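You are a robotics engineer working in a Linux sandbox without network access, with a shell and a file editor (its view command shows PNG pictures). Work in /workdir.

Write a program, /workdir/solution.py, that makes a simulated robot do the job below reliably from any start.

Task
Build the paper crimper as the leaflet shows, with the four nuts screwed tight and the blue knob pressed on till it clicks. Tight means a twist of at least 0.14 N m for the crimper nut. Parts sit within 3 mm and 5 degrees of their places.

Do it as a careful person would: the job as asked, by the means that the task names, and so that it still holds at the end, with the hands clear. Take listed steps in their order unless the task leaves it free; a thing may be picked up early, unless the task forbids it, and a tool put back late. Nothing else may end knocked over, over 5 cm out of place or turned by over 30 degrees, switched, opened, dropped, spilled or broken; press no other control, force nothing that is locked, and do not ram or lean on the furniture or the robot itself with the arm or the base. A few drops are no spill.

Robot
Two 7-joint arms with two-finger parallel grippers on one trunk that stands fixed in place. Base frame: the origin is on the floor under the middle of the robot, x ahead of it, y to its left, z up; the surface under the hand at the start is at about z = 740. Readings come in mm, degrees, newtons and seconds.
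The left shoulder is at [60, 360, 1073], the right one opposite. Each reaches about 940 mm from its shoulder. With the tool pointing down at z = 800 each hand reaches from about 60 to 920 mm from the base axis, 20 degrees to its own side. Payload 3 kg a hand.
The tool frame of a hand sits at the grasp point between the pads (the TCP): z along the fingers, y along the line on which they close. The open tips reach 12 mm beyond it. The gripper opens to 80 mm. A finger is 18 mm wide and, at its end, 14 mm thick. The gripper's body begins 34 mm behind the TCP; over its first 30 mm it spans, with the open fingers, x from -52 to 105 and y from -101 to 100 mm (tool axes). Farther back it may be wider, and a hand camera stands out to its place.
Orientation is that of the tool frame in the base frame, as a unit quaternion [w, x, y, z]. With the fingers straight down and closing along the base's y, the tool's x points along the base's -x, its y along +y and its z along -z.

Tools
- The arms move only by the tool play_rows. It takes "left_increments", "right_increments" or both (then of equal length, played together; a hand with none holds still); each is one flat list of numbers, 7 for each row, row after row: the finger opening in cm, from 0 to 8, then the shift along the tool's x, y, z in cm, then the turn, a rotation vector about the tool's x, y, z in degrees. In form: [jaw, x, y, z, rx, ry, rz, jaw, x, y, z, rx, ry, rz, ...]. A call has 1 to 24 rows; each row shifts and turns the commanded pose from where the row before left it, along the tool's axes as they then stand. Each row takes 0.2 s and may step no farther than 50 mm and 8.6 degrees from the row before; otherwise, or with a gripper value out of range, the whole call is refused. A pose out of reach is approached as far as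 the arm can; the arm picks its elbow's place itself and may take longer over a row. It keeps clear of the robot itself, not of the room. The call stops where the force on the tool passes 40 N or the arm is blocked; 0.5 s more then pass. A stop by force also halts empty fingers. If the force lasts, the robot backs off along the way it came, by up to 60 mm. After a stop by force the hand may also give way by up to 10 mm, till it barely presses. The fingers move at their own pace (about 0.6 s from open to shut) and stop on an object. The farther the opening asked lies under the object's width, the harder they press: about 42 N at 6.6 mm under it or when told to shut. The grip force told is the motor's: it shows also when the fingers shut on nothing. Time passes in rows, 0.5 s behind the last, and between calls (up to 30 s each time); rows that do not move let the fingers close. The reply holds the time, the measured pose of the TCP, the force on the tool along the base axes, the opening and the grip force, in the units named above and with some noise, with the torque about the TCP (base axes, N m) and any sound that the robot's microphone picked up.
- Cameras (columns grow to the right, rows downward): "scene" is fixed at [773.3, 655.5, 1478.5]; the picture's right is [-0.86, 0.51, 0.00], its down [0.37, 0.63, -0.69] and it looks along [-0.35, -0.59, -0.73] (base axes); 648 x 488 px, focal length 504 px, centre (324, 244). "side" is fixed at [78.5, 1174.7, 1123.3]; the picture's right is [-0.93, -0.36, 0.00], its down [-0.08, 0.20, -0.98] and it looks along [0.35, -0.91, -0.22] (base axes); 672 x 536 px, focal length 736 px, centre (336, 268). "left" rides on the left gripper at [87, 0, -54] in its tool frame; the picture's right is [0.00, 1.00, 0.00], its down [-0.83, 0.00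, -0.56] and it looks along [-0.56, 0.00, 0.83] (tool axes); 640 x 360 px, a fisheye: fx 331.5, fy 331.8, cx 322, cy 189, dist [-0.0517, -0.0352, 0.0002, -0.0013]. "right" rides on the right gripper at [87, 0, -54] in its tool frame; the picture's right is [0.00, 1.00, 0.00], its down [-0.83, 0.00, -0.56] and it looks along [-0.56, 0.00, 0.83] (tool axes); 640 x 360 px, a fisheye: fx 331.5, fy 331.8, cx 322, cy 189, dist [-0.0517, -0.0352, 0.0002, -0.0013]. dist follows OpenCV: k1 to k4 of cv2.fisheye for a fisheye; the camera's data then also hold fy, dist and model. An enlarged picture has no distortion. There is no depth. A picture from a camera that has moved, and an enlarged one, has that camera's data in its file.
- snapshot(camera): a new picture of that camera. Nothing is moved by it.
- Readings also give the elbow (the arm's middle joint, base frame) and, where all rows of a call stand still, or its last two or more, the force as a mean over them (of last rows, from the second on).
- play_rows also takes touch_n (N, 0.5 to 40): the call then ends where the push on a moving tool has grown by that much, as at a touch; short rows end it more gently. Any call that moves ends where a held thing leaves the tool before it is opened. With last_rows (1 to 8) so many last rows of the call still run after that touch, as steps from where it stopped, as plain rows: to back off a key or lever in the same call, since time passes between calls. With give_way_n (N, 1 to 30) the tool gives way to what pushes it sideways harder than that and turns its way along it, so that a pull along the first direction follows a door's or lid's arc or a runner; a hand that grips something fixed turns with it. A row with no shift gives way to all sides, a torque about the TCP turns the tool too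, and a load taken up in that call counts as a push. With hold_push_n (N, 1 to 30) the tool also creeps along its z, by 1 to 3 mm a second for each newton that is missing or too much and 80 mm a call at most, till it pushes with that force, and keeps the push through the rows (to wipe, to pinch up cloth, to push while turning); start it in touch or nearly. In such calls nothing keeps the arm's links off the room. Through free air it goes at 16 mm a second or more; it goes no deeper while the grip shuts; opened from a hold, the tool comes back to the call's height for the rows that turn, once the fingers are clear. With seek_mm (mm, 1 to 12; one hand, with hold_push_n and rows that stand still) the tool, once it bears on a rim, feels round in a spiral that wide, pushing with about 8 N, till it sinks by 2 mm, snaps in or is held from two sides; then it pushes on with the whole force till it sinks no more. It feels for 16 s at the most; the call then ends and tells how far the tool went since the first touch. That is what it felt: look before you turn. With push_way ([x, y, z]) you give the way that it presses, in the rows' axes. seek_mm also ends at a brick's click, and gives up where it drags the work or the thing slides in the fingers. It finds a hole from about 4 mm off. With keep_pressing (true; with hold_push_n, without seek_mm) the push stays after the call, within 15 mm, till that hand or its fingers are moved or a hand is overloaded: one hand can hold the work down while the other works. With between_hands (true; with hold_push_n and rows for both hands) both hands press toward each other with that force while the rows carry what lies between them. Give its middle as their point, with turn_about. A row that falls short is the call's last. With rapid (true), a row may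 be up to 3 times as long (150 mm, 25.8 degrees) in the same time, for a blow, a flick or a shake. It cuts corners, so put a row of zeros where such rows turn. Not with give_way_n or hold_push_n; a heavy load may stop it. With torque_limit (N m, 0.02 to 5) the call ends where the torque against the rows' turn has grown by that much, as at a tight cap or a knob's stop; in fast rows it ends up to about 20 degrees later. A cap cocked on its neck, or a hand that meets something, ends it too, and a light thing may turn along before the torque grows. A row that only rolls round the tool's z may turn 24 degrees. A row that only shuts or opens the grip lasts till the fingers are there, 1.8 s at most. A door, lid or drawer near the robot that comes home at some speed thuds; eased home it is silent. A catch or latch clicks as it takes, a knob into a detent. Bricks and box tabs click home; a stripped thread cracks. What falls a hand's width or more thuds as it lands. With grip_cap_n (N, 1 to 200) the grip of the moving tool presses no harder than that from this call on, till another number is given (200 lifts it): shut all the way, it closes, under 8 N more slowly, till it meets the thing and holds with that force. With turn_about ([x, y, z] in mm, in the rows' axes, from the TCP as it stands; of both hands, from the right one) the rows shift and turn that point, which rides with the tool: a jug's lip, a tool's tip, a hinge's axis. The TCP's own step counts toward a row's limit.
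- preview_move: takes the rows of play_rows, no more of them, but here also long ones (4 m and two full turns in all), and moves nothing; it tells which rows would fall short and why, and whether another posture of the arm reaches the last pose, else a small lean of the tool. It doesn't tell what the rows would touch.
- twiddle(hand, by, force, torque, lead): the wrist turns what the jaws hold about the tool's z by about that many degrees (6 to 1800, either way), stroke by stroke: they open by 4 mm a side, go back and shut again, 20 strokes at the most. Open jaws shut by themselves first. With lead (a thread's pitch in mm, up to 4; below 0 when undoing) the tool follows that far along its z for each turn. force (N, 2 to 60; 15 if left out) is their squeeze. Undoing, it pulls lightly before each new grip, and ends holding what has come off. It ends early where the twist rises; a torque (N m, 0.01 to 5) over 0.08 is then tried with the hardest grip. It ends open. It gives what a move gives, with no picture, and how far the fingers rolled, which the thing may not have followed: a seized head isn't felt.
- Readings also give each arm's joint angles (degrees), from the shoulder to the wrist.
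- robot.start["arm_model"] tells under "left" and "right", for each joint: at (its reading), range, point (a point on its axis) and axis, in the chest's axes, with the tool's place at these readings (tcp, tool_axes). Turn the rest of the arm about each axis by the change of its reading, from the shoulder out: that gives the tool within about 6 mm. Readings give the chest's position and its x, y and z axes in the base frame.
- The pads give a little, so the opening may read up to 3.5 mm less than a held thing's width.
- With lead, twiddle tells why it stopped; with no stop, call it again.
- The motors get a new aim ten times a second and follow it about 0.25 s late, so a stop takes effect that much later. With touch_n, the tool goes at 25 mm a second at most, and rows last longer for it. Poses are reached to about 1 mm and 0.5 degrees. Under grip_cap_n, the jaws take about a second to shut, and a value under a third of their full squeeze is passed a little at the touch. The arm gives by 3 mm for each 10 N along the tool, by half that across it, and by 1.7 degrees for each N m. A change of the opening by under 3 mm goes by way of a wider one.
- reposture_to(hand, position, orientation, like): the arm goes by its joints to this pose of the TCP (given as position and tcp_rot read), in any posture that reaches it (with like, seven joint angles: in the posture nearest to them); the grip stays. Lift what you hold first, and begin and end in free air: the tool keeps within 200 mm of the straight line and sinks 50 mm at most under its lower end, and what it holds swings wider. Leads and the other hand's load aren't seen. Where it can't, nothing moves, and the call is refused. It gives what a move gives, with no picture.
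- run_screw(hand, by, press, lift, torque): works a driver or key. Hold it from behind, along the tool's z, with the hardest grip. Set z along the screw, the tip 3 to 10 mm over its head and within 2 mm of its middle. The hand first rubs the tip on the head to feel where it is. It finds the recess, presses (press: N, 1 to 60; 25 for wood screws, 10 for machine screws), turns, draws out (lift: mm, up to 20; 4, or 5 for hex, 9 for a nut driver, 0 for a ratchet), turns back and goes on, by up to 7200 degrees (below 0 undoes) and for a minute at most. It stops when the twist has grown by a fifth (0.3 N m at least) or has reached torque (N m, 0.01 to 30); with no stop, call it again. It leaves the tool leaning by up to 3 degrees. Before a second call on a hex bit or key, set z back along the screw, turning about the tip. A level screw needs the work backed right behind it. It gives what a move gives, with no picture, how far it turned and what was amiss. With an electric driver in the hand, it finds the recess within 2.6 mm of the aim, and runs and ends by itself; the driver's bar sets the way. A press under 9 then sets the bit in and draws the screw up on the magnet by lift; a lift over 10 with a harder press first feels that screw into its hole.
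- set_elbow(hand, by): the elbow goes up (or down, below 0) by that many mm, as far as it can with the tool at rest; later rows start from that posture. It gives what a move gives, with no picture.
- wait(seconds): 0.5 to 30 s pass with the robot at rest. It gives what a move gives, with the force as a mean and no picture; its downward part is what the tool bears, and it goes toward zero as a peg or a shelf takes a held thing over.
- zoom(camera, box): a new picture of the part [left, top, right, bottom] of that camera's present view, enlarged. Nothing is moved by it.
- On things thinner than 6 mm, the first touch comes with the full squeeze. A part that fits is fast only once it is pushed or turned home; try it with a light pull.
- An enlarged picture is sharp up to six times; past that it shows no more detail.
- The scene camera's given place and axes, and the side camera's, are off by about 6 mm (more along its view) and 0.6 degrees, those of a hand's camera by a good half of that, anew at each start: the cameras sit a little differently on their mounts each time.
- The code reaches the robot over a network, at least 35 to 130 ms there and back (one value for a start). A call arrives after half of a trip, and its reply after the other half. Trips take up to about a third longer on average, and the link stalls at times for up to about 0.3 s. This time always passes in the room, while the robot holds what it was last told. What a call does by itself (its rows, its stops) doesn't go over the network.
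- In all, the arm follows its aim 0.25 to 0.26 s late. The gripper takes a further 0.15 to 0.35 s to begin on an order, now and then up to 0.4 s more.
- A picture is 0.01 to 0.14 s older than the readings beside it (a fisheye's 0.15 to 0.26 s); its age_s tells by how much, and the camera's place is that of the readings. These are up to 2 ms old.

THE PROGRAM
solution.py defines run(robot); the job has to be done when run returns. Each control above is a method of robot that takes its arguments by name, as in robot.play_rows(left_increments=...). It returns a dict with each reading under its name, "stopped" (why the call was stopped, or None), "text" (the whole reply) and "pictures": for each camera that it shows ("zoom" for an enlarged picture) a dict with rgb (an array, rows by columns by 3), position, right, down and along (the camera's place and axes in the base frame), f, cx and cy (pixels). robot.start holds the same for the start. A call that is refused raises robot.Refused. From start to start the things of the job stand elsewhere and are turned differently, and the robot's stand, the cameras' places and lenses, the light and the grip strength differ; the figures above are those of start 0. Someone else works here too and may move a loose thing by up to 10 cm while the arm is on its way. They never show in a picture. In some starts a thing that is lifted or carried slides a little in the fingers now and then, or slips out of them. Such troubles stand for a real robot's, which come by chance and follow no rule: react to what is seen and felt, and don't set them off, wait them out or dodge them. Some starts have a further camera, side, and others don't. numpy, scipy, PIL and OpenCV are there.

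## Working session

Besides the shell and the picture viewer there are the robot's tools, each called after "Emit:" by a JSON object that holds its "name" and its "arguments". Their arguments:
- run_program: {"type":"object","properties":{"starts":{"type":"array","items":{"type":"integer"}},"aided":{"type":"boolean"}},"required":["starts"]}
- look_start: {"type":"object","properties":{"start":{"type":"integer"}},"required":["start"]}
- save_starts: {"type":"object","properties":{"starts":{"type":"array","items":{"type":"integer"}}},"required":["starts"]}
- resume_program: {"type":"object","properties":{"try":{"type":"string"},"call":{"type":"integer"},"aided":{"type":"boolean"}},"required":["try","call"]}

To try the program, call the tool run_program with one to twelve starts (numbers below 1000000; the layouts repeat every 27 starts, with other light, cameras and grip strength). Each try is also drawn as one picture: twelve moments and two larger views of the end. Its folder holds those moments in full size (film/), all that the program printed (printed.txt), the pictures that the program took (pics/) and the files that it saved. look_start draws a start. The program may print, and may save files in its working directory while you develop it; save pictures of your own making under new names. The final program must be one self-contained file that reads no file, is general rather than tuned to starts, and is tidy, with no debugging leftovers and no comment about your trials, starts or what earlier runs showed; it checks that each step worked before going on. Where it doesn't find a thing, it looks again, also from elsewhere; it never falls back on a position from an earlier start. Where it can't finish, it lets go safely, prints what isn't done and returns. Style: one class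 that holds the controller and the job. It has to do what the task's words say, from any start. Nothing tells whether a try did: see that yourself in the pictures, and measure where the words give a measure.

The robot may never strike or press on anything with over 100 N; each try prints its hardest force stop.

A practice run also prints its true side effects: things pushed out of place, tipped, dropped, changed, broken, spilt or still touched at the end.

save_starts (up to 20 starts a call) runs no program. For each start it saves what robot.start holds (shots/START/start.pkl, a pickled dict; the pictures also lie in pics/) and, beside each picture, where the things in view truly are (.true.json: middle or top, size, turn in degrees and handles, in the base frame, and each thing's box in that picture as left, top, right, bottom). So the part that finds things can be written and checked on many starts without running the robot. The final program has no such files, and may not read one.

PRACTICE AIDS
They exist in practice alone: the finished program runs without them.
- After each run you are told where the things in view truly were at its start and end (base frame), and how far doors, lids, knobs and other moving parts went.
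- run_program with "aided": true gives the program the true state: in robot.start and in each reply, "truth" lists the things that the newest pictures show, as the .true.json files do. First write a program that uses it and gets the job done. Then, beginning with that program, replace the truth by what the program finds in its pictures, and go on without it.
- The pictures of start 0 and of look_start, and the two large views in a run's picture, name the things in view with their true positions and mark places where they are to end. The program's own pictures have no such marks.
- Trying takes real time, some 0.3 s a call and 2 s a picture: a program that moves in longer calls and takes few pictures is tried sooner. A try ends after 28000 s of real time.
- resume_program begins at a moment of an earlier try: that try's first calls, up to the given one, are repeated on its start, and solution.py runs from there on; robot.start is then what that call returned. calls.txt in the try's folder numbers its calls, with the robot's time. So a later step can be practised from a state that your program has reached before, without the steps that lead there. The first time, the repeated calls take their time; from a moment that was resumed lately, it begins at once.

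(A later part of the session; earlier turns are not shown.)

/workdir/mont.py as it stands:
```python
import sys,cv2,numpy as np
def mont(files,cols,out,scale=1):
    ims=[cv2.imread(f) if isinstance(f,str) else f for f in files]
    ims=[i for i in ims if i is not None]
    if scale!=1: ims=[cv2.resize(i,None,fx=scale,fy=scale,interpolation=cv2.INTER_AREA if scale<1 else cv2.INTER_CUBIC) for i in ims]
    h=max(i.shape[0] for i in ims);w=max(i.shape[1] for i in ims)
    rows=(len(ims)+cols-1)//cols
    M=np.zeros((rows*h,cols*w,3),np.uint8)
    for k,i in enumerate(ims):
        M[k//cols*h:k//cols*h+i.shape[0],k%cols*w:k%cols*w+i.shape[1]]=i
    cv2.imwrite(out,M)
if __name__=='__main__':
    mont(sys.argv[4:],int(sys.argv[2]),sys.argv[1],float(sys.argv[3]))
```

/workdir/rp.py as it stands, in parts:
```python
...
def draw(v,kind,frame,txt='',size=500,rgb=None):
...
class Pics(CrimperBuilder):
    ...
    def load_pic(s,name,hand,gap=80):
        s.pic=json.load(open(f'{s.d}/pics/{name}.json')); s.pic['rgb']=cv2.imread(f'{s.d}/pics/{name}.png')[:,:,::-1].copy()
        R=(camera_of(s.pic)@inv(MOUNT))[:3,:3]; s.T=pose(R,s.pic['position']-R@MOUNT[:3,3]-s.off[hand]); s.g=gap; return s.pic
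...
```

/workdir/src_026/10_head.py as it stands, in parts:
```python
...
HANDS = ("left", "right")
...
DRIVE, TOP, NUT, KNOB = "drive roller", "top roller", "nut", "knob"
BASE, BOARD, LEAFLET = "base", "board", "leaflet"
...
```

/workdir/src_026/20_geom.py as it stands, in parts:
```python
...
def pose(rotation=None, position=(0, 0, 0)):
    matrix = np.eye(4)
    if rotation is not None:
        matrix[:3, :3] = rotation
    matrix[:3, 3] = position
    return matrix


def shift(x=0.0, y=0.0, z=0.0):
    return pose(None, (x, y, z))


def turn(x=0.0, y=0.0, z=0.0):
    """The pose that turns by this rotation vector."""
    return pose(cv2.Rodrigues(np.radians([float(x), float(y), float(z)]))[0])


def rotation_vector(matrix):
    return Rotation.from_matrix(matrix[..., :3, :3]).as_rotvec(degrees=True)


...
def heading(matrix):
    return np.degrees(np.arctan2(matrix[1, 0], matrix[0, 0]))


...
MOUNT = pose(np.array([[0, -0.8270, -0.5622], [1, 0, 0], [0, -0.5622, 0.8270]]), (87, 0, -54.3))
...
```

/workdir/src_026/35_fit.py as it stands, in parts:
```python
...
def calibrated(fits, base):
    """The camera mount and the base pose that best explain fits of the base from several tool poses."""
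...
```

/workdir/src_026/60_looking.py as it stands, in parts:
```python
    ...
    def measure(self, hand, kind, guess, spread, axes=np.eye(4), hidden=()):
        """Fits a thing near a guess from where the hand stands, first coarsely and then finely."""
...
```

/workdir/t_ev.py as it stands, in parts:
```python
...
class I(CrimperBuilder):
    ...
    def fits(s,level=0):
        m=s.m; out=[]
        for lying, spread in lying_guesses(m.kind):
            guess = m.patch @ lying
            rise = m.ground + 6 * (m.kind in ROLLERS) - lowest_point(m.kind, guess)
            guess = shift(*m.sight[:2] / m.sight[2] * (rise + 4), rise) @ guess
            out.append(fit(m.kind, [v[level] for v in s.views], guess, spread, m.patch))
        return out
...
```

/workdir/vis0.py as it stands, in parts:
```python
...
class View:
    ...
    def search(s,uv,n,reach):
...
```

View /workdir/v/a154.png

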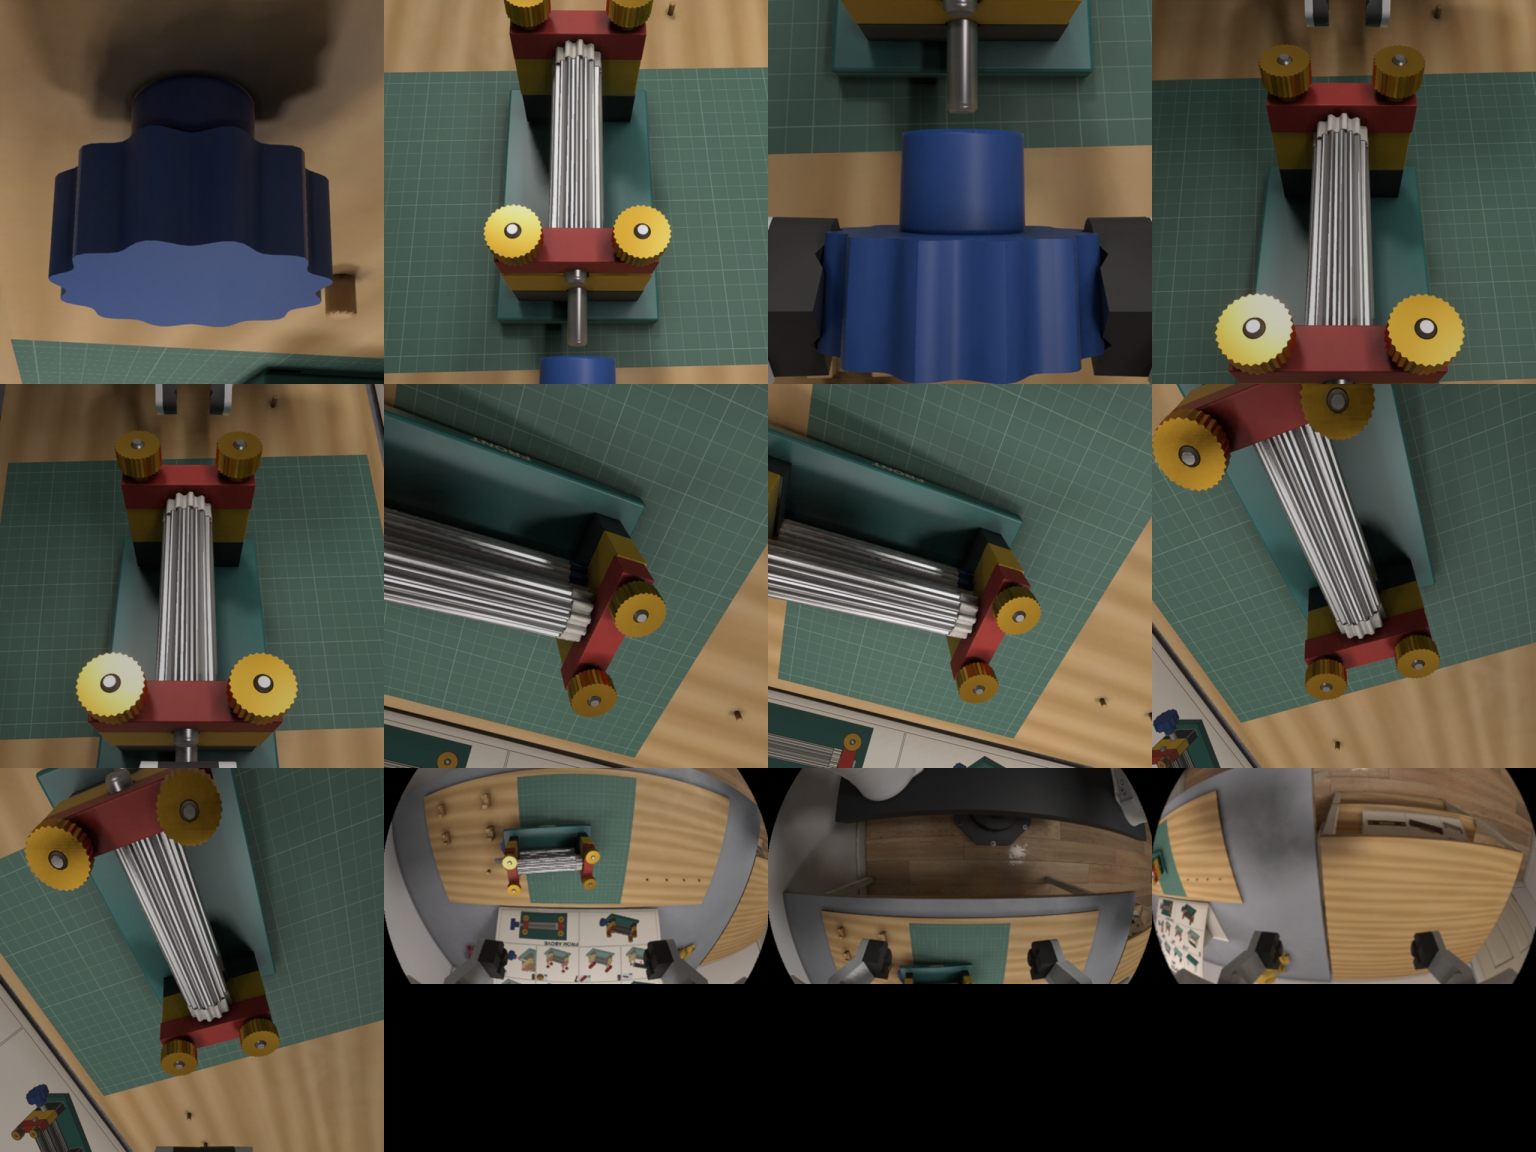

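```bash
cd /workdir; cat rp.py; cat src/30_view.py; sed -n 90,201p src/35_fit.py; for s in 139 155 157; do echo; tail -32 runs/026_start$s/calls.txt | awk 'NR>1{printf "%s:%.1f:%s ", $1,$2-p,substr($4,1,4)} {p=$2}'; done; echo; sed -n 874,900p runs/026_start154/calls.txt | awk 'NR>1{printf "%s:%.1f:%s ", $1,$2-p,substr($4,1,4)} {p=$2}'
```

```text
"""Offline replay of logged measurements."""
import pickle,glob,os,time,sys,json
exec(''.join(open(f).read() for f in sorted(glob.glob('/workdir/src/[1-8]*.py'))))
from mont import mont
np.set_printoptions(precision=1,suppress=True,linewidth=200)
NAMES={NUT:"crimper nut",KNOB:"winding knob",BASE:"crimper base"}
class M(CrimperBuilder):
    def __init__(s,f):
        s.m=m=SimpleNamespace(**pickle.load(open(f,'rb'))); s.f=f
        s.pic=dict(m.pic,rgb=cv2.imdecode(m.png,1)); s.mount={m.hand:m.mount}
    def tool(s,h): return s.m.tool
    def gap(s,h): return s.m.gap
    def picture(s,h,points=None): return s.pic
    def redo(s,guess=None,spread=None):
        m=s.m; return s.measure(m.hand,m.kind,m.guess if guess is None else guess,m.spread if spread is None else spread,m.axes,m.hidden)
    def err(s,frame):
        m=s.m; p=apply(frame,(0,0,49 if m.kind==BASE else -13 if m.kind==DRIVE else 0))
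        c=[t for t in m.truth if t['name']==NAMES.get(m.kind,m.kind)]
        if not c: return np.full(3,np.nan),{}
        t=min(c,key=lambda t:norm(t['centre']-p)); return p-t['centre'],t
def draw(v,kind,frame,txt='',size=500,rgb=None):
    im=np.exp(v.features@inv(FEATURE_MIX*np.float32([SHADING.get(kind,1),1,1])))-15
    im=np.uint8(255*(np.clip(im,0,255)/255)**.6*(.6+.4*v.open[...,None]))[:,:,::-1]
    k=size/max(im.shape[:2]); im=cv2.resize(im,None,fx=k,fy=k).copy()
    px,ac,sh=outline(MODELS[kind],v,frame[None])
    for p,a in zip(px[0][sh[0]],ac[0][sh[0]]):
        t=a[::-1]*(1,-1)*2
        cv2.line(im,tuple(map(int,((p+.5)*k-t)*16-8)),tuple(map(int,((p+.5)*k+t)*16-8)),(0,255,0),1,cv2.LINE_AA,4)
    cv2.putText(im,txt,(3,14),0,0.45,(255,255,255),1,cv2.LINE_AA)
    return im
class Pics(CrimperBuilder):
    """Pictures of a run, as views."""
    def __init__(s,d):
        s.d=d; s.mount={}; s.off={}
        for f in sorted(glob.glob(d+'/m*.pkl')):
            m=pickle.load(open(f,'rb')); s.mount[m['hand']]=m['mount']; s.off[m['hand']]=m['pic']['position']-(m['tool']@MOUNT)[:3,3]; s.truth=m['truth']
    def load_pic(s,name,hand,gap=80):
        s.pic=json.load(open(f'{s.d}/pics/{name}.json')); s.pic['rgb']=cv2.imread(f'{s.d}/pics/{name}.png')[:,:,::-1].copy()
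        R=(camera_of(s.pic)@inv(MOUNT))[:3,:3]; s.T=pose(R,s.pic['position']-R@MOUNT[:3,3]-s.off[hand]); s.g=gap; return s.pic
    def tool(s,h): return s.T
    def gap(s,h): return s.g
    def picture(s,h,points=None): return s.pic


# ---------------------------------------------------------------- pictures

def to_pixels(lens, points):
    """Where points, given in the camera's axes, lie in its picture."""
    flat, depth = points[..., :2], np.maximum(points[..., 2:], 1)
    if "dist" not in lens:
        return flat / depth * lens["f"] + (lens["cx"] - 0.5, lens["cy"] - 0.5)
    angle = np.arctan2(norm(flat, axis=-1, keepdims=True), depth)
    angle = angle * np.polyval([*lens["dist"][::-1], 1], angle ** 2)
    return unit(flat) * angle * (lens["f"], lens["fy"]) + (lens["cx"] - 0.5, lens["cy"] - 0.5)


def camera_of(picture):
    axes = np.stack([picture["right"], picture["down"], picture["along"]], 1)
    return pose(Rotation.from_matrix(axes).as_matrix(), picture["position"])


def make_view(picture, tool, mount, grain=1.0, shading=1.0):
    """A picture made ready for measuring, shrunk by its grain."""
    rgb = cv2.resize(picture["rgb"], None, fx=1 / grain, fy=1 / grain, interpolation=cv2.INTER_AREA)
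    lens = {key: picture[key] / grain for key in ("f", "fy", "cx", "cy") if key in picture}
    mask = np.ones(rgb.shape[:2], np.float32)
    if "dist" in picture:
        lens["dist"] = picture["dist"]
        rows, columns = np.indices(mask.shape)
        mask[np.hypot(columns - lens["cx"], rows - lens["cy"]) > 0.9 * lens["f"]] = 0
    features = np.log(cv2.GaussianBlur(np.float32(rgb), (0, 0), 0.7) + 15) @ (FEATURE_MIX * np.float32([shading, 1, 1]))
    dy, dx = np.gradient(features, axis=(0, 1))
    field = np.dstack([(dx * dx - dy * dy).sum(2), 2 * (dx * dy).sum(2)])
    field /= (dx * dx + dy * dy).sum(2, keepdims=True) + FAINT_EDGE ** 2
    fields = {blur: cv2.GaussianBlur(field, (0, 0), blur + 0.6) * (1 + blur / 4) for blur in (0, 2, 5)}
    return SimpleNamespace(tool=tool, camera=tool @ mount, lens=lens, features=features, fields=fields,
                           open=cv2.erode(mask, np.ones((5, 5)), borderValue=0))


def without(view, boxes):
    """The view with these boxes masked out."""
    mask = np.ones_like(view.open)
    for points in corners(boxes):
        between = points[:, None, None] + np.linspace(0, 0.5, 3)[:, None] * (points[:, None] - points[:, None, None])
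        pixels = to_pixels(view.lens, apply(inv(view.camera), between.reshape(-1, 3)))
        cv2.fillConvexPoly(mask, cv2.convexHull(np.int32(np.clip(pixels, -9000, 9000))), 0)
    return SimpleNamespace(**{**vars(view), "open": view.open * cv2.erode(mask, np.ones((5, 5)))})

def sample(image, pixels, border=cv2.BORDER_CONSTANT):
    return cv2.remap(image, np.float32(pixels), None, cv2.INTER_LINEAR, borderMode=border)


def outline(model, view, frames):
    """For each pose and edge sample: its pixel, the direction across the edge there, and whether it shows."""
    points, directions, first, second, radii = model.edges
    into = (inv(view.camera) @ frames).astype(np.float32)
    rotations, offsets = into[:, :3, :3].transpose(0, 2, 1), into[:, None, :3, 3]
    sight = -offsets @ into[:, :3, :3] - points
    points = points + radii[:, :1] * unit(np.cross(directions, sight))
    facing_us = np.maximum((first * sight).sum(2), (second * sight).sum(2)) > 0.08 * norm(offsets, axis=2)
    shows = facing_us | (radii[:, 0] != 0)
    for radius, z in model.discs:
        along = (z - points[..., 2:]) / (sight[..., 2:] + 1e-6)
        shows &= (along[..., 0] < 0.002) | (norm((points + along * sight)[..., :2], axis=2) > radius)
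    pixels = to_pixels(view.lens, points @ rotations + offsets)
    ahead = to_pixels(view.lens, (points + directions) @ rotations + offsets) - pixels
    return pixels, unit(ahead[..., ::-1] * (1, -1)), shows & (sample(view.open, pixels) > 0.9)


def agreement(field, pixels, across):
    """How well the picture's edges run the model's way at these pixels, up to about 1."""
    values = sample(field, pixels)
    return values[..., 0] * (across[..., 0] ** 2 - across[..., 1] ** 2) + 2 * values[..., 1] * across.prod(-1)


def nearest_edges(view, pixels, across, reach):
    """How far across its own direction each sample finds an edge in the picture, and how clear that is."""
    steps = np.arange(-reach - 1, reach + 1.1, 0.5)
    scan = pixels[:, None] + steps[:, None] * across[:, None]
    profile = sum(sample(view.features, scan + aside * across[:, None, ::-1] * (1, -1), cv2.BORDER_REPLICATE)
                  for aside in (-1.3, 0, 1.3)) / 3
    slope = norm(profile[:, 2:] - profile[:, :-2], axis=2)
    before, here, after = slope[:, :-2], slope[:, 1:-1], slope[:, 2:]
    distance = steps[2:-2] + np.clip(0.25 * (before - after) / np.minimum(before - 2 * here + after, -1e-6), -0.5, 0.5)
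    merit = np.where((here >= before) & (here > after), np.sqrt(here) * np.exp(-(distance / reach) ** 2), 0)
    best = np.arange(len(pixels)), merit.argmax(1)
    return distance[best], (merit[best] > 0) * here[best] ** 2 / (here[best] ** 2 + FAINT_EDGE ** 2)


def fit(kind, views, guess, spread, axes=np.eye(4), search=True):
    """The pose near a guess at which a model meets the edges in the pictures.

    The spread tells how far the guess may be off: three shifts and three turns, in the given axes.
    The score is the share of the model's edges that were met; the evidence compares one model with another.
    """
    model, spread, random = MODELS[kind], np.array(spread, float), np.random.default_rng(0)
    pivot = pose(axes[:3, :3], guess[:3, 3])
    expected = 0.8 * sum(outline(model, view, guess[None])[2].sum() for view in views)

    def frames(changes):
        steps = np.tile(np.eye(4), (len(changes), 1, 1))
        steps[:, :3, :3] = Rotation.from_rotvec(changes[:, 3:] * spread[3:], degrees=True).as_matrix()
        steps[:, :3, 3] = changes[:, :3] * spread[:3]
        return pivot @ steps @ inv(pivot) @ guess

    def rate(changes, blur):
        total = count = 0
        for view in views:
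            pixels, across, shows = outline(sparse, view, frames(changes))
            total = total + (agreement(view.fields[blur], pixels, across) * shows).sum(1)
            count = count + shows.sum(1)
        return total / (np.maximum(count, expected / 2) + 5) - 0.002 * (changes ** 2).sum(1)

    def refine(change):
        for reach in (5, 4, 3, 2.5, 2, 2):
            slopes, misses, weights = [], [], []
            for view in views:
                pixels, across, shows = outline(model, view, frames(change + np.r_[[np.zeros(6)], 0.01 * np.eye(6)]))
                if shows[0].any():
                    pixels, across = pixels[:, shows[0]], across[0, shows[0]]
                    miss, clear = nearest_edges(view, pixels[0], across, reach)
                    aligned = agreement(view.fields[0], pixels[:1] + miss[:, None] * across, across)[0] > 0
                    slopes += list(((pixels[1:] - pixels[0]) * across).sum(2).T / 0.01)
                    misses += list(miss)
                    weights += list(clear * aligned / (1 + (2 * miss / reach) ** 2) ** 2)
            if len(misses) < 10:
                return SimpleNamespace(frame=guess, met=0, score=0.0, evidence=-np.inf)
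            weighted = np.array(slopes).T * weights / 4
            change = change + np.linalg.solve(weighted @ slopes + np.eye(6), weighted @ misses - change)
        met, count = np.sum(weights), max(len(weights), expected)
        return SimpleNamespace(frame=frames(change[None])[0], met=met, score=met / count,
                               evidence=met - 0.3 * count - change @ change / 4)

    best, sparse = np.zeros((1, 6)), SimpleNamespace(edges=model.edges[:, ::2], discs=model.discs)
    starts = [best[0]]
    for scatter, blur in SEARCH_STAGES if search else ():
        changes = np.r_[best, best[random.integers(len(best), size=200)] + scatter * random.normal(size=(200, 6))]
        best = changes[np.argsort(-rate(changes, blur))[:10]]
        starts = [starts[0], best[0]]
    return max(map(refine, starts), key=lambda found: found.evidence)


def calibrated(fits, base):
    """The camera mount and the base pose that best explain fits of the base from several tool poses."""
    marks = np.array([(x * grow, y * grow, z) for x, y in POSTS for grow, z in ((1, POST_TOP), (1.4, PLATE_TOP))])
    sights = [unit(apply(inv(found.view.camera) @ found.frame, marks)) for found in fits]

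    def unpack(values):
        return MOUNT @ shift(*values[:3]) @ turn(*values[3:6]), base @ shift(*values[6:9]) @ turn(z=values[9])

    def misses(values):
        mount, frame = unpack(values)
        expected = [unit(apply(inv(found.view.tool @ mount) @ frame, marks)) for found in fits]
        return np.r_[1000 * np.ravel(np.subtract(expected, sights)), values / (4, 4, 6, 0.6, 0.6, 0.6, 20, 20, 10, 5)]

    solution = least_squares(misses, np.zeros(10), loss="soft_l1")
    if np.median(abs(solution.fun)) > 2:
        raise RuntimeError("the pictures of the base do not agree")
    return unpack(solution.x)

926:1.5:play 927:1.0:play 928:0.9:play 929:2.1:play 930:2.4:play 931:1.5:play 932:0.7:play 933:0.1:zoom 934:0.1:zoom 935:2.2:play 936:2.0:play 937:1.2:repo 938:0.8:play 939:3.2:play 940:5.3:play 941:0.7:play 942:0.8:play 943:0.7:play 944:1.9:play 945:1.3:play 946:1.0:play 947:0.9:play 948:0.9:play 949:1.6:play 950:0.0:zoom 951:0.1:zoom 952:2.5:play 953:1.9:play 954:1.2:repo 955:2.2:play 956:1.7:play 
1175:1.5:play 1176:1.0:play 1177:0.7:play 1178:2.2:play 1179:2.4:play 1180:2.4:play 1181:1.1:play 1182:0.8:play 1183:0.0:zoom 1184:0.2:zoom 1185:3.0:play 1186:1.9:play 1187:1.5:play 1188:2.7:play 1189:5.2:play 1190:0.9:play 1191:0.8:play 1192:0.7:play 1193:1.6:play 1194:2.4:play 1195:1.5:play 1196:1.0:play 1197:0.7:play 1198:1.0:play 1199:1.5:play 1200:0.0:zoom 1201:0.2:zoom 1202:2.4:play 1203:2.0:play 1204:2.1:play 1205:1.8:play 
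1022:1.4:play 1023:1.6:play 1024:1.0:play 1025:0.9:play 1026:2.3:play 1027:2.4:play 1028:1.6:play 1029:1.0:play 1030:0.8:play 1031:0.1:zoom 1032:0.2:zoom 1033:3.1:play 1034:2.0:play 1035:0.9:play 1036:3.2:play 1037:5.4:play 1038:0.8:play 1039:0.9:play 1040:1.0:play 1041:1.6:play 1042:1.4:play 1043:1.0:play 1044:0.8:play 1045:1.0:play 1046:1.6:play 1047:0.1:zoom 1048:0.2:zoom 1049:2.5:play 1050:2.0:play 1051:2.3:play 1052:2.0:play 
875:2.3:play 876:2.4:play 877:2.5:play 878:0.8:play 879:0.8:play 880:0.1:zoom 881:0.2:zoom 882:3.1:play 883:2.2:play 884:1.6:play 885:3.3:play 886:5.2:play 887:1.0:play 888:0.8:play 889:0.8:play 890:2.1:play 891:2.2:play 892:2.6:play 893:1.2:play 894:1.0:play 895:1.5:play 896:0.8:play 897:0.2:zoom 898:0.2:zoom 899:2.5:play 900:2.2:play 
```

```bash
cd /workdir; cat dev.py; ls runs/026_start154/pics | grep png | sort -n | head -24 | tr '\n' ' '
```

```text
# ================================================================ development harness
import time as _time, traceback as _tb, pickle as _pk
np.set_printoptions(precision=1, suppress=True, linewidth=200)
_LOG = open("log.txt", "w"); _CALLS = open("calls.pkl", "wb")
_NAMES = {NUT: "crimper nut", KNOB: "winding knob", BASE: "crimper base"}
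class _Proxy:
    def __init__(s, r):
        s.r, s.start, s.Refused, s.t, s.n, s.truth = r, r.start, r.Refused, 0, 0, r.start.get("truth", [])
    def log(s, *a):
        print(f"[{s.n:4d} {s.t:6.1f}]", *a, file=_LOG, flush=True)
    def __getattr__(s, name):
        f = getattr(s.r, name)
        def call(**k):
            s.n += 1
            try: r = f(**k)
            except s.Refused as e:
                s.log("   REFUSED", name, str(e)[:300]); raise
            s.t = r.get("t", s.t)
            if name not in ("preview_move", "zoom", "snapshot"):
                _pk.dump((s.n, name, k, {x: v for x, v in r.items() if x not in ("pictures", "truth")}), _CALLS); _CALLS.flush()
            if r.get("truth"): s.truth = r["truth"]
            tx = r["text"]
            if name == "preview_move" and "fall short" in tx: s.log("   preview", list(k)[0][:5], tx[:260].replace("\n", " | "))
            if r.get("stopped"):
                h = [x for x in HANDS if x + "_increments" in k or k.get("hand") == x][0]
                s.log("   stopped:", str(r["stopped"])[:70], "at", np.array(r[h + "_position"]), "F", np.array(r[h + "_force"]))
            extra = [l for l in tx.split("\n") if l and not l.startswith(("t:", "left_", "right_", "chest", "truth", "left joints", "right joints", "stopped in row"))]
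            if name not in ("preview_move", "zoom", "snapshot") and extra and not (r.get("stopped") and len(extra) == 1): s.log("   text", name, " | ".join(extra)[:400])
            return r
        return call

def _draw(v, kind, frame, name):
    im = np.exp(v.features @ inv(FEATURE_MIX * np.float32([SHADING.get(kind, 1), 1, 1]))) - 15
    im = cv2.resize(np.uint8(np.clip(im, 0, 255))[:, :, ::-1], None, fx=2, fy=2).copy()
    px, ac, sh = outline(MODELS[kind], v, frame[None])
    for p, a in zip(px[0][sh[0]], ac[0][sh[0]]):
        t = a[::-1] * (1, -1) * 1.2
        cv2.line(im, tuple(map(int, (p + .5 - t) * 32 - 8)), tuple(map(int, (p + .5 + t) * 32 - 8)), (0, 255, 0), 1, cv2.LINE_AA, 4)
    cv2.imwrite(name, im, [cv2.IMWRITE_JPEG_QUALITY, 85])

def tool_coordinates(hand, tool):
    return np.r_[tool[:3, 3], np.degrees(np.arctan2(-tool[1, 0] - tool[0, 1], tool[1, 1] - tool[0, 0])), unit(np.cross(-Z, tool[:3, 2])) * lean_of(-tool[:3, 2])]
_lying_pose = lying_pose
class Dev(CrimperBuilder):
    def log(s, *a): s.robot.log(*a)
    def true(s, kind, p):
        c = [t for t in s.robot.truth if t["name"] == _NAMES.get(kind, kind)]
        if not c: return ""
        t = min(c, key=lambda t: norm(np.array(t["centre"]) - p))
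        return f"| err {p - t['centre']} tyaw {t['yaw']} ttilt {t.get('tilt')}"
    def show(s, kind, f):
        p = apply(f, (0, 0, 49 if kind == BASE else -13 if kind == DRIVE else 0))
        return f"{f[:3, 3]} head {heading(f):.1f} lean {lean_of(f[:3, 2]):.1f} {s.true(kind, p)}"
    def picture(s, hand, points=None):
        p = super().picture(hand, points); s.last_pic = p
        s.shots = getattr(s, "shots", [])[-3:] + [dict(pic={k: v for k, v in p.items() if k != "rgb"}, png=cv2.imencode(".png", p["rgb"])[1], tool=s.tool(hand), hand=hand, mount=s.mount[hand], gap=s.gap(hand))]
        return p
    def measure(s, hand, kind, guess, spread, axes=np.eye(4), hidden=()):
        f = super().measure(hand, kind, guess, spread, axes, hidden)
        s.log(f"  measure {hand} {kind} sc {f.score:.2f} d {f.frame[:3, 3] - guess[:3, 3]} r {rotation_vector(f.frame @ inv(guess))} ->", s.show(kind, f.frame))
        _draw(f.view, kind, f.frame, f"m{s.robot.n:04d}.jpg")
        _pk.dump(dict(n=s.robot.n, pic={k: v for k, v in s.last_pic.items() if k != "rgb"}, png=cv2.imencode(".png", s.last_pic["rgb"])[1], hand=hand, kind=kind, guess=guess, spread=spread, axes=axes, hidden=hidden,
                      tool=f.view.tool, mount=s.mount[hand], gap=s.gap(hand), frame=f.frame, truth=s.robot.truth), open(f"m{s.robot.n:04d}.pkl", "wb")) if KEEP else None
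        return f
    def calibrate(s, hand):
        super().calibrate(hand)
        d = inv(MOUNT) @ s.mount[hand]
        s.log("calibrated", hand, d[:3, 3], np.round(rotation_vector(d) * 10), "base", s.show(BASE, s.base))
    def survey(s):
        s.log("survey"); super().survey()
        s.log("surveyed base", s.show(BASE, s.base), "board", s.board[:3, 3], "leaflet", s.leaflet[:3, 3])
        for k in s.missing_kinds(): s.log("  sightings", k, "; ".join(f"{x.frame[0, 3]:.0f},{x.frame[1, 3]:.0f} {s.promise(x):.2f}" for x in sorted(s.sightings, key=lambda x: -s.promise(x)) if x.kind == k and s.promise(x) > .45))
    def inspect(s, x):
        global lying_pose
        def spy(kind, views, patch, sight, ground):
            if KEEP: _pk.dump(dict(kind=kind, shots=s.shots, patch=patch, sight=sight, ground=ground, truth=s.robot.truth, board=s.board), open(f"i{s.robot.n:04d}.pkl", "wb"))
            f = _lying_pose(kind, views, patch, sight, ground)
            if f is not None: s.log(f"   lying score {fit(kind, views, f, (1, 1, 1, 1, 1, 1), search=False).score:.2f} off {norm(np.cross(f[:3, 3] - patch[:3, 3], sight)):.1f}")
            return f
        lying_pose = spy
        f = super().inspect(x)
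        s.log(f" inspect {x.kind} {x.frame[:2, 3]} sc {x.score:.2f} ->", None if f is None else s.show(x.kind, f))
        return f
    def choose(s, options):
        t0 = _time.process_time(); p = super().choose(options)
        if p is None: s.log(f" choose none {_time.process_time() - t0:.1f}s")
        else:
            h, g, f = p; tool = f @ inv(h.part)
            s.log(f" choose {h.hand} w {h.width:.0f} cost {h.cost:.2f} pick {tool_coordinates(h.hand, h.tool)} place {tool_coordinates(h.hand, tool)} {'seat' if g.seat else 'SPOT'} {_time.process_time() - t0:.1f}s")
        return p
    def feel(s, hand, goal, force=TOUCH):
        ok = super().feel(hand, goal, force)
        s.log(f"   feel {ok} off {s.tool(hand)[:3, 3] - goal[:3, 3]} rot {rotation_vector(s.tool(hand) @ inv(goal))} F {np.array(s.state[hand + '_force'])}")
        return ok
    def height_in(s, hand, seat):
        h = super().height_in(hand, seat); s.log(f"  height_in {h:.1f}"); return h
    def pick(s, hold):
        super().pick(hold); s.log(f" picked gap {s.gap(hold.hand)}")
    def let_go(s):
        s.log(f" let_go gap {s.gap(s.held.hand)} part", s.show(s.held.kind, s.tool(s.held.hand) @ s.held.part)); super().let_go()
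    def tighten(s, seat):
        if SKIP_TIGHTEN and sum(x.done for x in s.seats if x.kind == NUT) >= SKIP_TIGHTEN - 1: return
        super().tighten(seat)
    def probe(s):
        for seat in [x for x in s.seats if x.kind == NUT and x.done]:
            hand = s.hand_for(s.over(seat, 0)); s.opening[hand] = 31
            s.travel(hand, s.over(seat, 40)); s.measure_base(hand); s.go(hand, s.over(seat, 40))
            for gap in (16, 8, 0): s.feel(hand, s.over(seat, gap + 0.5))
            def tq():
                v = []
                for _ in range(5): s.play(hand, [], rest=1); v.append(s.state[hand + "_wrist_torque"][2])
                return np.mean(v)
            out = [tq()]
            s.state = s.robot.play_rows(**{hand + "_increments": [0] * 21}, grip_cap_n=200); s.opening[hand] = 0
            out.append(tq()); g = s.state[hand + "_grasp_force"]
            for a in (-1, -1, -2, -4, -8, -8, -8, -8, 8, 8, 8, 8, 4, 4, 4, 4):
                s.state = s.robot.play_rows(**{hand + "_increments": [0, 0, 0, 0, 0, 0, a / 2] * 2}); out.append(tq())
            s.log("PROBE", hand, "grip", g, " ".join(f"{v:.3f}" for v in out))
            s.set_fingers(hand, 31); s.move(hand, s.shifted(hand, 40 * Z))
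    def withdraw(s):
        if PROBE and s.robot.n % 1 == 0 and not getattr(s, "probed", 0): s.probed = 1; s.probe()
        super().withdraw()
    def persist(s, step, *a):
        def logged(*a):
            s.log("STEP", step.__name__, (a[0][0] if isinstance(a[0], list) else a[0]).kind if a else "", f"cpu {_time.process_time():.0f} wall {_time.time() - _T0:.0f}")
            try: return step(*a)
            except (RuntimeError, ValueError, s.robot.Refused) as e:
                s.log("SETBACK", e, _tb.format_exc() if isinstance(e, ValueError) else ""); s.setbacks = getattr(s, "setbacks", 0) + 1
                if s.setbacks > MAX_SETBACKS: raise KeyboardInterrupt
                raise
        if s.robot.t > MAX_T: raise KeyboardInterrupt
        return super().persist(logged, *a)

_T0 = _time.time()
def run(robot):
    d = Dev(_Proxy(robot))
    try: d.build()
    except KeyboardInterrupt: print("dev stop")
    except Exception:
        d.log(_tb.format_exc()); print(_tb.format_exc()[-600:])
    print("setbacks", getattr(d, "setbacks", 0), "done", sum(x.done for x in d.seats), "t", d.robot.t)
000_left.png 000_right.png 000_scene.png 000_side.png 006_right.png 009_right.png 015_left.png 018_left.png 023_left.png 026_left.png 032_zoom.png 038_zoom.png 044_zoom.png 051_zoom.png 056_zoom.png 062_zoom.png 068_zoom.png 081_zoom.png 086_zoom.png 092_zoom.png 099_zoom.png 104_zoom.png 110_zoom.png 116_zoom.png 
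```

```bash
cd /workdir; cat > t_154.py <<'E'
from rp import *
import sys
run=sys.argv[1]; true_base=np.array(list(map(float,sys.argv[2].split(','))))
class P(Pics):
    def __init__(s,d): s.d=d; s.mount={h:MOUNT for h in HANDS}; s.off={h:np.zeros(3) for h in HANDS}; s.level={}; s.held=None
p=P('runs/'+run)
names=sorted((f[:-4] for f in os.listdir(p.d+'/pics') if f.endswith('zoom.png')),key=lambda n:int(n.split('_')[0]))
base=shift(*true_base,749); fits=[]
for n in names[7:14]:
    p.load_pic(n,'right'); fits.append(p.measure('right',BASE,base,(6,6,5,.5,.5,2)))
p.mount['right'],base=calibrated([f for f in fits if f.score>.5],base); print([round(f.score,2) for f in fits],base[:3,3],(inv(MOUNT)@p.mount['right'])[:3,3],rotation_vector(inv(MOUNT)@p.mount['right']))
nb,nk=sys.argv[3:5]
p.load_pic(nb,'right',40); T=p.T; print('tool',T[:3,3],T[:3,:3].round(2))
fb=p.measure('right',BASE,base,(2,2,.2,.05,.05,1)); print('base',fb.score,fb.frame[:3,3],heading(fb.frame))
p.load_pic(nk,'right',40); T=p.T
R=(base@turn(x=90)@turn(z=15))[:3,:3]
g=pose(R,T[:3,3]+4*T[:3,2]+8*Y)
fk=p.measure('right',KNOB,g,(2,.3,1,.4,2.5,.4),T); print('knob',fk.score,fk.frame[:3,3],'guess',g[:3,3],'axis',fk.frame[:3,2].round(3)*100,'in tool',(inv(T)@fk.frame)[:3,3])
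fw=p.measure('right',KNOB,g,(3,2,3,3,5,3),T); print('knob wide',fw.score,fw.frame[:3,3],'axis',fw.frame[:3,2].round(3)*100,'in tool',(inv(T)@fw.frame)[:3,3])
mont([draw(fb.view,BASE,fb.frame,size=600),draw(fk.view,KNOB,fk.frame,size=600)],2,'v/b154.png')
E
python t_154.py 026_start154 548,-180 940_zoom 941_zoom; for s in 139 140 141 144 145 146 148 151 152 155 157; do echo $s $(ls runs/026_start$s/pics | grep png | sort -n | tail -5); done
```

```text
[np.float64(0.75), np.float64(0.74), np.float64(0.84), np.float64(0.78), np.float64(0.79), np.float64(0.87), np.float64(0.73)] [ 547.8 -181.2  749.6] [ 0.4 -3.2  0.6] [-0.1  0.2 -0.2]
tool [ 542.4 -322.2  880.8] [[ 0.   1.   0. ]
 [ 0.6 -0.   0.8]
 [ 0.8  0.  -0.6]]
base 0.4678456248564473 [ 545.8 -182.8  749.6] -1.421390048743896
knob 0.5798471567105297 [ 542.9 -311.7  879.2] guess [ 542.5 -311.1  878.3] axis [  -0.5 -100.    -0.5] in tool [5.5 0.2 9.1]
knob wide 0.7453380726893775 [ 542.8 -311.9  879.5] axis [  -2.9 -100.     0.1] in tool [5.6 0.1 8.8]
139 982_zoom.png 993_zoom.png 994_zoom.png 1010_zoom.png 1011_zoom.png
140 923_zoom.png 936_zoom.png 937_zoom.png 952_zoom.png 953_zoom.png
141 927_zoom.png 941_zoom.png 942_zoom.png 958_zoom.png 959_zoom.png
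144 962_zoom.png 978_zoom.png 979_zoom.png 993_zoom.png 994_zoom.png
145 1060_zoom.png 1072_zoom.png 1073_zoom.png 1088_zoom.png 1089_zoom.png
146 1008_zoom.png 1020_zoom.png 1021_zoom.png 1038_zoom.png 1039_zoom.png
148 957_zoom.png 968_zoom.png 969_zoom.png 985_zoom.png 986_zoom.png
151 991_zoom.png 992_zoom.png 993_zoom.png 1008_zoom.png 1009_zoom.png
152 1019_zoom.png 1033_zoom.png 1034_zoom.png 1049_zoom.png 1050_zoom.png
155 1236_zoom.png 1248_zoom.png 1249_zoom.png 1266_zoom.png 1267_zoom.png
157 1082_zoom.png 1095_zoom.png 1096_zoom.png 1111_zoom.png 1112_zoom.png
```

View /workdir/v/b154.png

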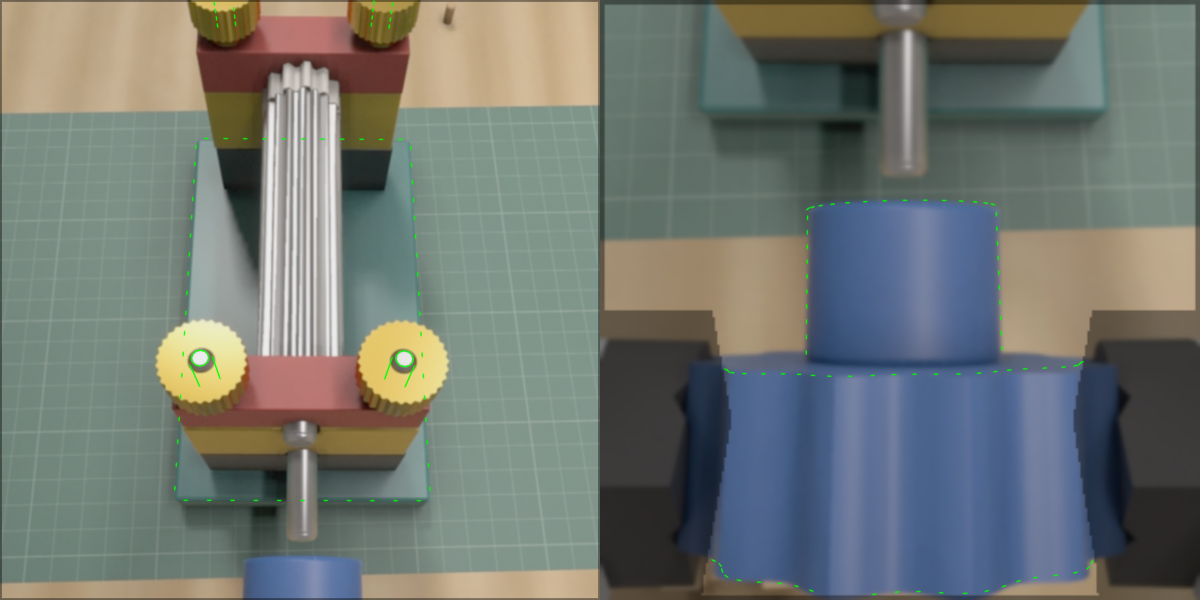

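```bash
cd /workdir; python - <<'E'
import glob,re
for f in sorted(glob.glob('runs/0[12]*_start*/log.txt')):
    L=open(f).read().split('\n')
    for i,l in enumerate(L):
        if 'let_go' in l and i>5 and any('heard' in x and 'snap' in x for x in L[i-4:i]):
            j=i
            while j>0 and 'measure right knob' not in L[j]: j-=1
            fe=[re.search(r'feel (\w+) off \[(.*?)\]',x) for x in L[j:i]]
            fe=[(m[1][0],float(m[2].split()[1])) for m in fe if m]
            st=[re.findall(r'at \[(.*?)\] F \[(.*?)\]',x) for x in L[j:i] if 'stopped' in x]
            print(f[5:-8],fe[3:],[ (float(s[0][0].split()[1]),float(s[0][1].split()[1])) for s in st if s][1:], re.search(r'gap \S+',l)[0])
E
cat stress2.py | head -60
```

```text
015_start1 [] [(-112.4, 0.3), (-88.4, -0.2)] gap 40.0
015_start6 [] [(-308.7, 0.2), (-284.8, 0.2)] gap 39.7
018_start15 [('T', -0.8)] [] gap 40.5
018_start8 [('T', -1.4)] [] gap 40.1
019_start2 [('T', 0.0), ('T', -1.2)] [] gap 39.7
019_start32 [('T', -0.3), ('T', -2.1)] [] gap 39.8
019_start45 [('T', -0.0), ('T', -1.3)] [] gap 40.0
020_start58 [('T', -0.5), ('T', -1.4)] [] gap 39.8
020_start65 [('T', 0.6), ('T', -1.4)] [] gap 39.8
020_start77 [('T', 0.8), ('T', -1.3)] [] gap 39.9
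022_start116 [('T', 0.6), ('T', -1.6)] [] gap 40.2

class Stress(Dev):
    testing = False
    def promise(s, x):
        if s.testing and x.kind == NUT and any(norm(x.frame[:2, 3] - o) < 28 for o in s.others): return -9
        return super().promise(x)
    def pick(s, hold):
        if s.testing and hold.kind == NUT and not s.others:
            s.others = sorted(s.nuts, key=lambda p: norm(p - hold.tool[:2, 3]))[1:]
        super().pick(hold)
    def drag(s, kind, frame):
        ok = super().drag(kind, frame); s.log(" DRAG", ok); return ok
    def choose(s, options):
        p = super().choose(options)
        if p and p[0].rough: s.log("  ROUGH")
        return p
    def insert(s, seat, frame):
        if not s.testing: return super().insert(seat, frame)
        held, hand, rng = s.held, s.held.hand, s.rng
        s.log("RECOVERED", held.kind); s.recovered[held.kind] += 1
        for _ in range(600):
            zone = rng.choice(ZONES[held.kind])
            x, y = {"leaf": (rng.uniform(125, 155), rng.uniform(-230, 230)), "base": (rng.uniform(-70, 70), rng.uniform(-110, 110)), "plate": (rng.choice([-1, 1]) * rng.uniform(22, 36), rng.uniform(-40, 40)), "post": (rng.choice([-25, 25]) + rng.uniform(-9, 9), rng.choice([-55, 55]) + rng.uniform(-6, 6))}[zone]
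            p = apply(s.base, (x, y, rng.uniform(40, 80) if zone == "leaf" else rng.uniform(60, 100) if zone == "plate" else rng.uniform(110, 150)))
            a = rng.uniform(0, 360); tilt = rng.uniform(0, 50 if zone == "leaf" else 25)
            tool = tool_pose(p, azimuth(hand, p) + rng.uniform(-110, 110), (tilt * np.cos(np.radians(a)), tilt * np.sin(np.radians(a)), 0))
            if strain(hand, tool) > .8 or tool[2, 0] < -.3: continue
            if held.kind == KNOB and lean_of((tool @ held.part)[:3, 2]) < 40: continue
            if clearance(column(tool, hand_boxes(held.width + 14) + s.load(hand)), s.fixed_things()) < 5: continue
            if s.reaches(hand, tool): break
        s.travel(hand, tool)
        s.held = None; s.set_fingers(hand, held.width + 12)
        s.move(hand, s.shifted(hand, 60 * Z), rest=8)
        s.log("DROPPED", held.kind, zone, p - s.base[:3, 3])
        s.tries = []
    def note(s, view):
        if s.testing: _pk.dump(dict(base=s.base, board=s.board, leaflet=s.leaflet, mount=s.mount, colour=s.board_colour, shots=s.shots[-1:], truth=s.robot.truth), open(f"n{s.robot.n:04d}.pkl", "wb"))
        return super().note(view)
    def look_round_crimper(s):
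        s.log("look round"); super().look_round_crimper()
        for k in s.missing_kinds(): s.log("  sightings", k, "; ".join(f"{x.frame[0, 3]:.0f},{x.frame[1, 3]:.0f} {s.promise(x):.2f}" for x in sorted(s.sightings, key=lambda x: -s.promise(x)) if x.kind == k and s.promise(x) > .3))
    def build(s):
        s.rng = np.random.default_rng(int(s.robot.start["left_position"][0] * 10) + SEED); s.recovered = {NUT: -1, KNOB: -1}; s.others = []
        s.persist(s.get_ready)
        for seats in s.steps[:5]:
            for _ in seats: s.persist(s.fill, seats)
        s.nuts = [np.array(t["centre"][:2]) for t in s.robot.start["truth"] if t["name"] == "crimper nut"]
        s.testing, alive, t1 = True, [NUT, KNOB], _time.time()
        for trial in range(99):
            if not alive or _time.time() - _T0 > WALL: break
            kind = alive[trial % len(alive)]; s.setbacks = 0
            try: s.persist(s.add_part, [x for x in s.seats if x.kind == kind])
            except (RuntimeError, KeyboardInterrupt) as e:
                print("FAILED", kind, e); s.log("FAILED", kind); s.held = None; alive.remove(kind)
        print("recovered", s.recovered)
    def survey(s):
        if _time.time() - _T0 > WALL + 240: raise KeyboardInterrupt
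        super().survey()

def run(robot):
```

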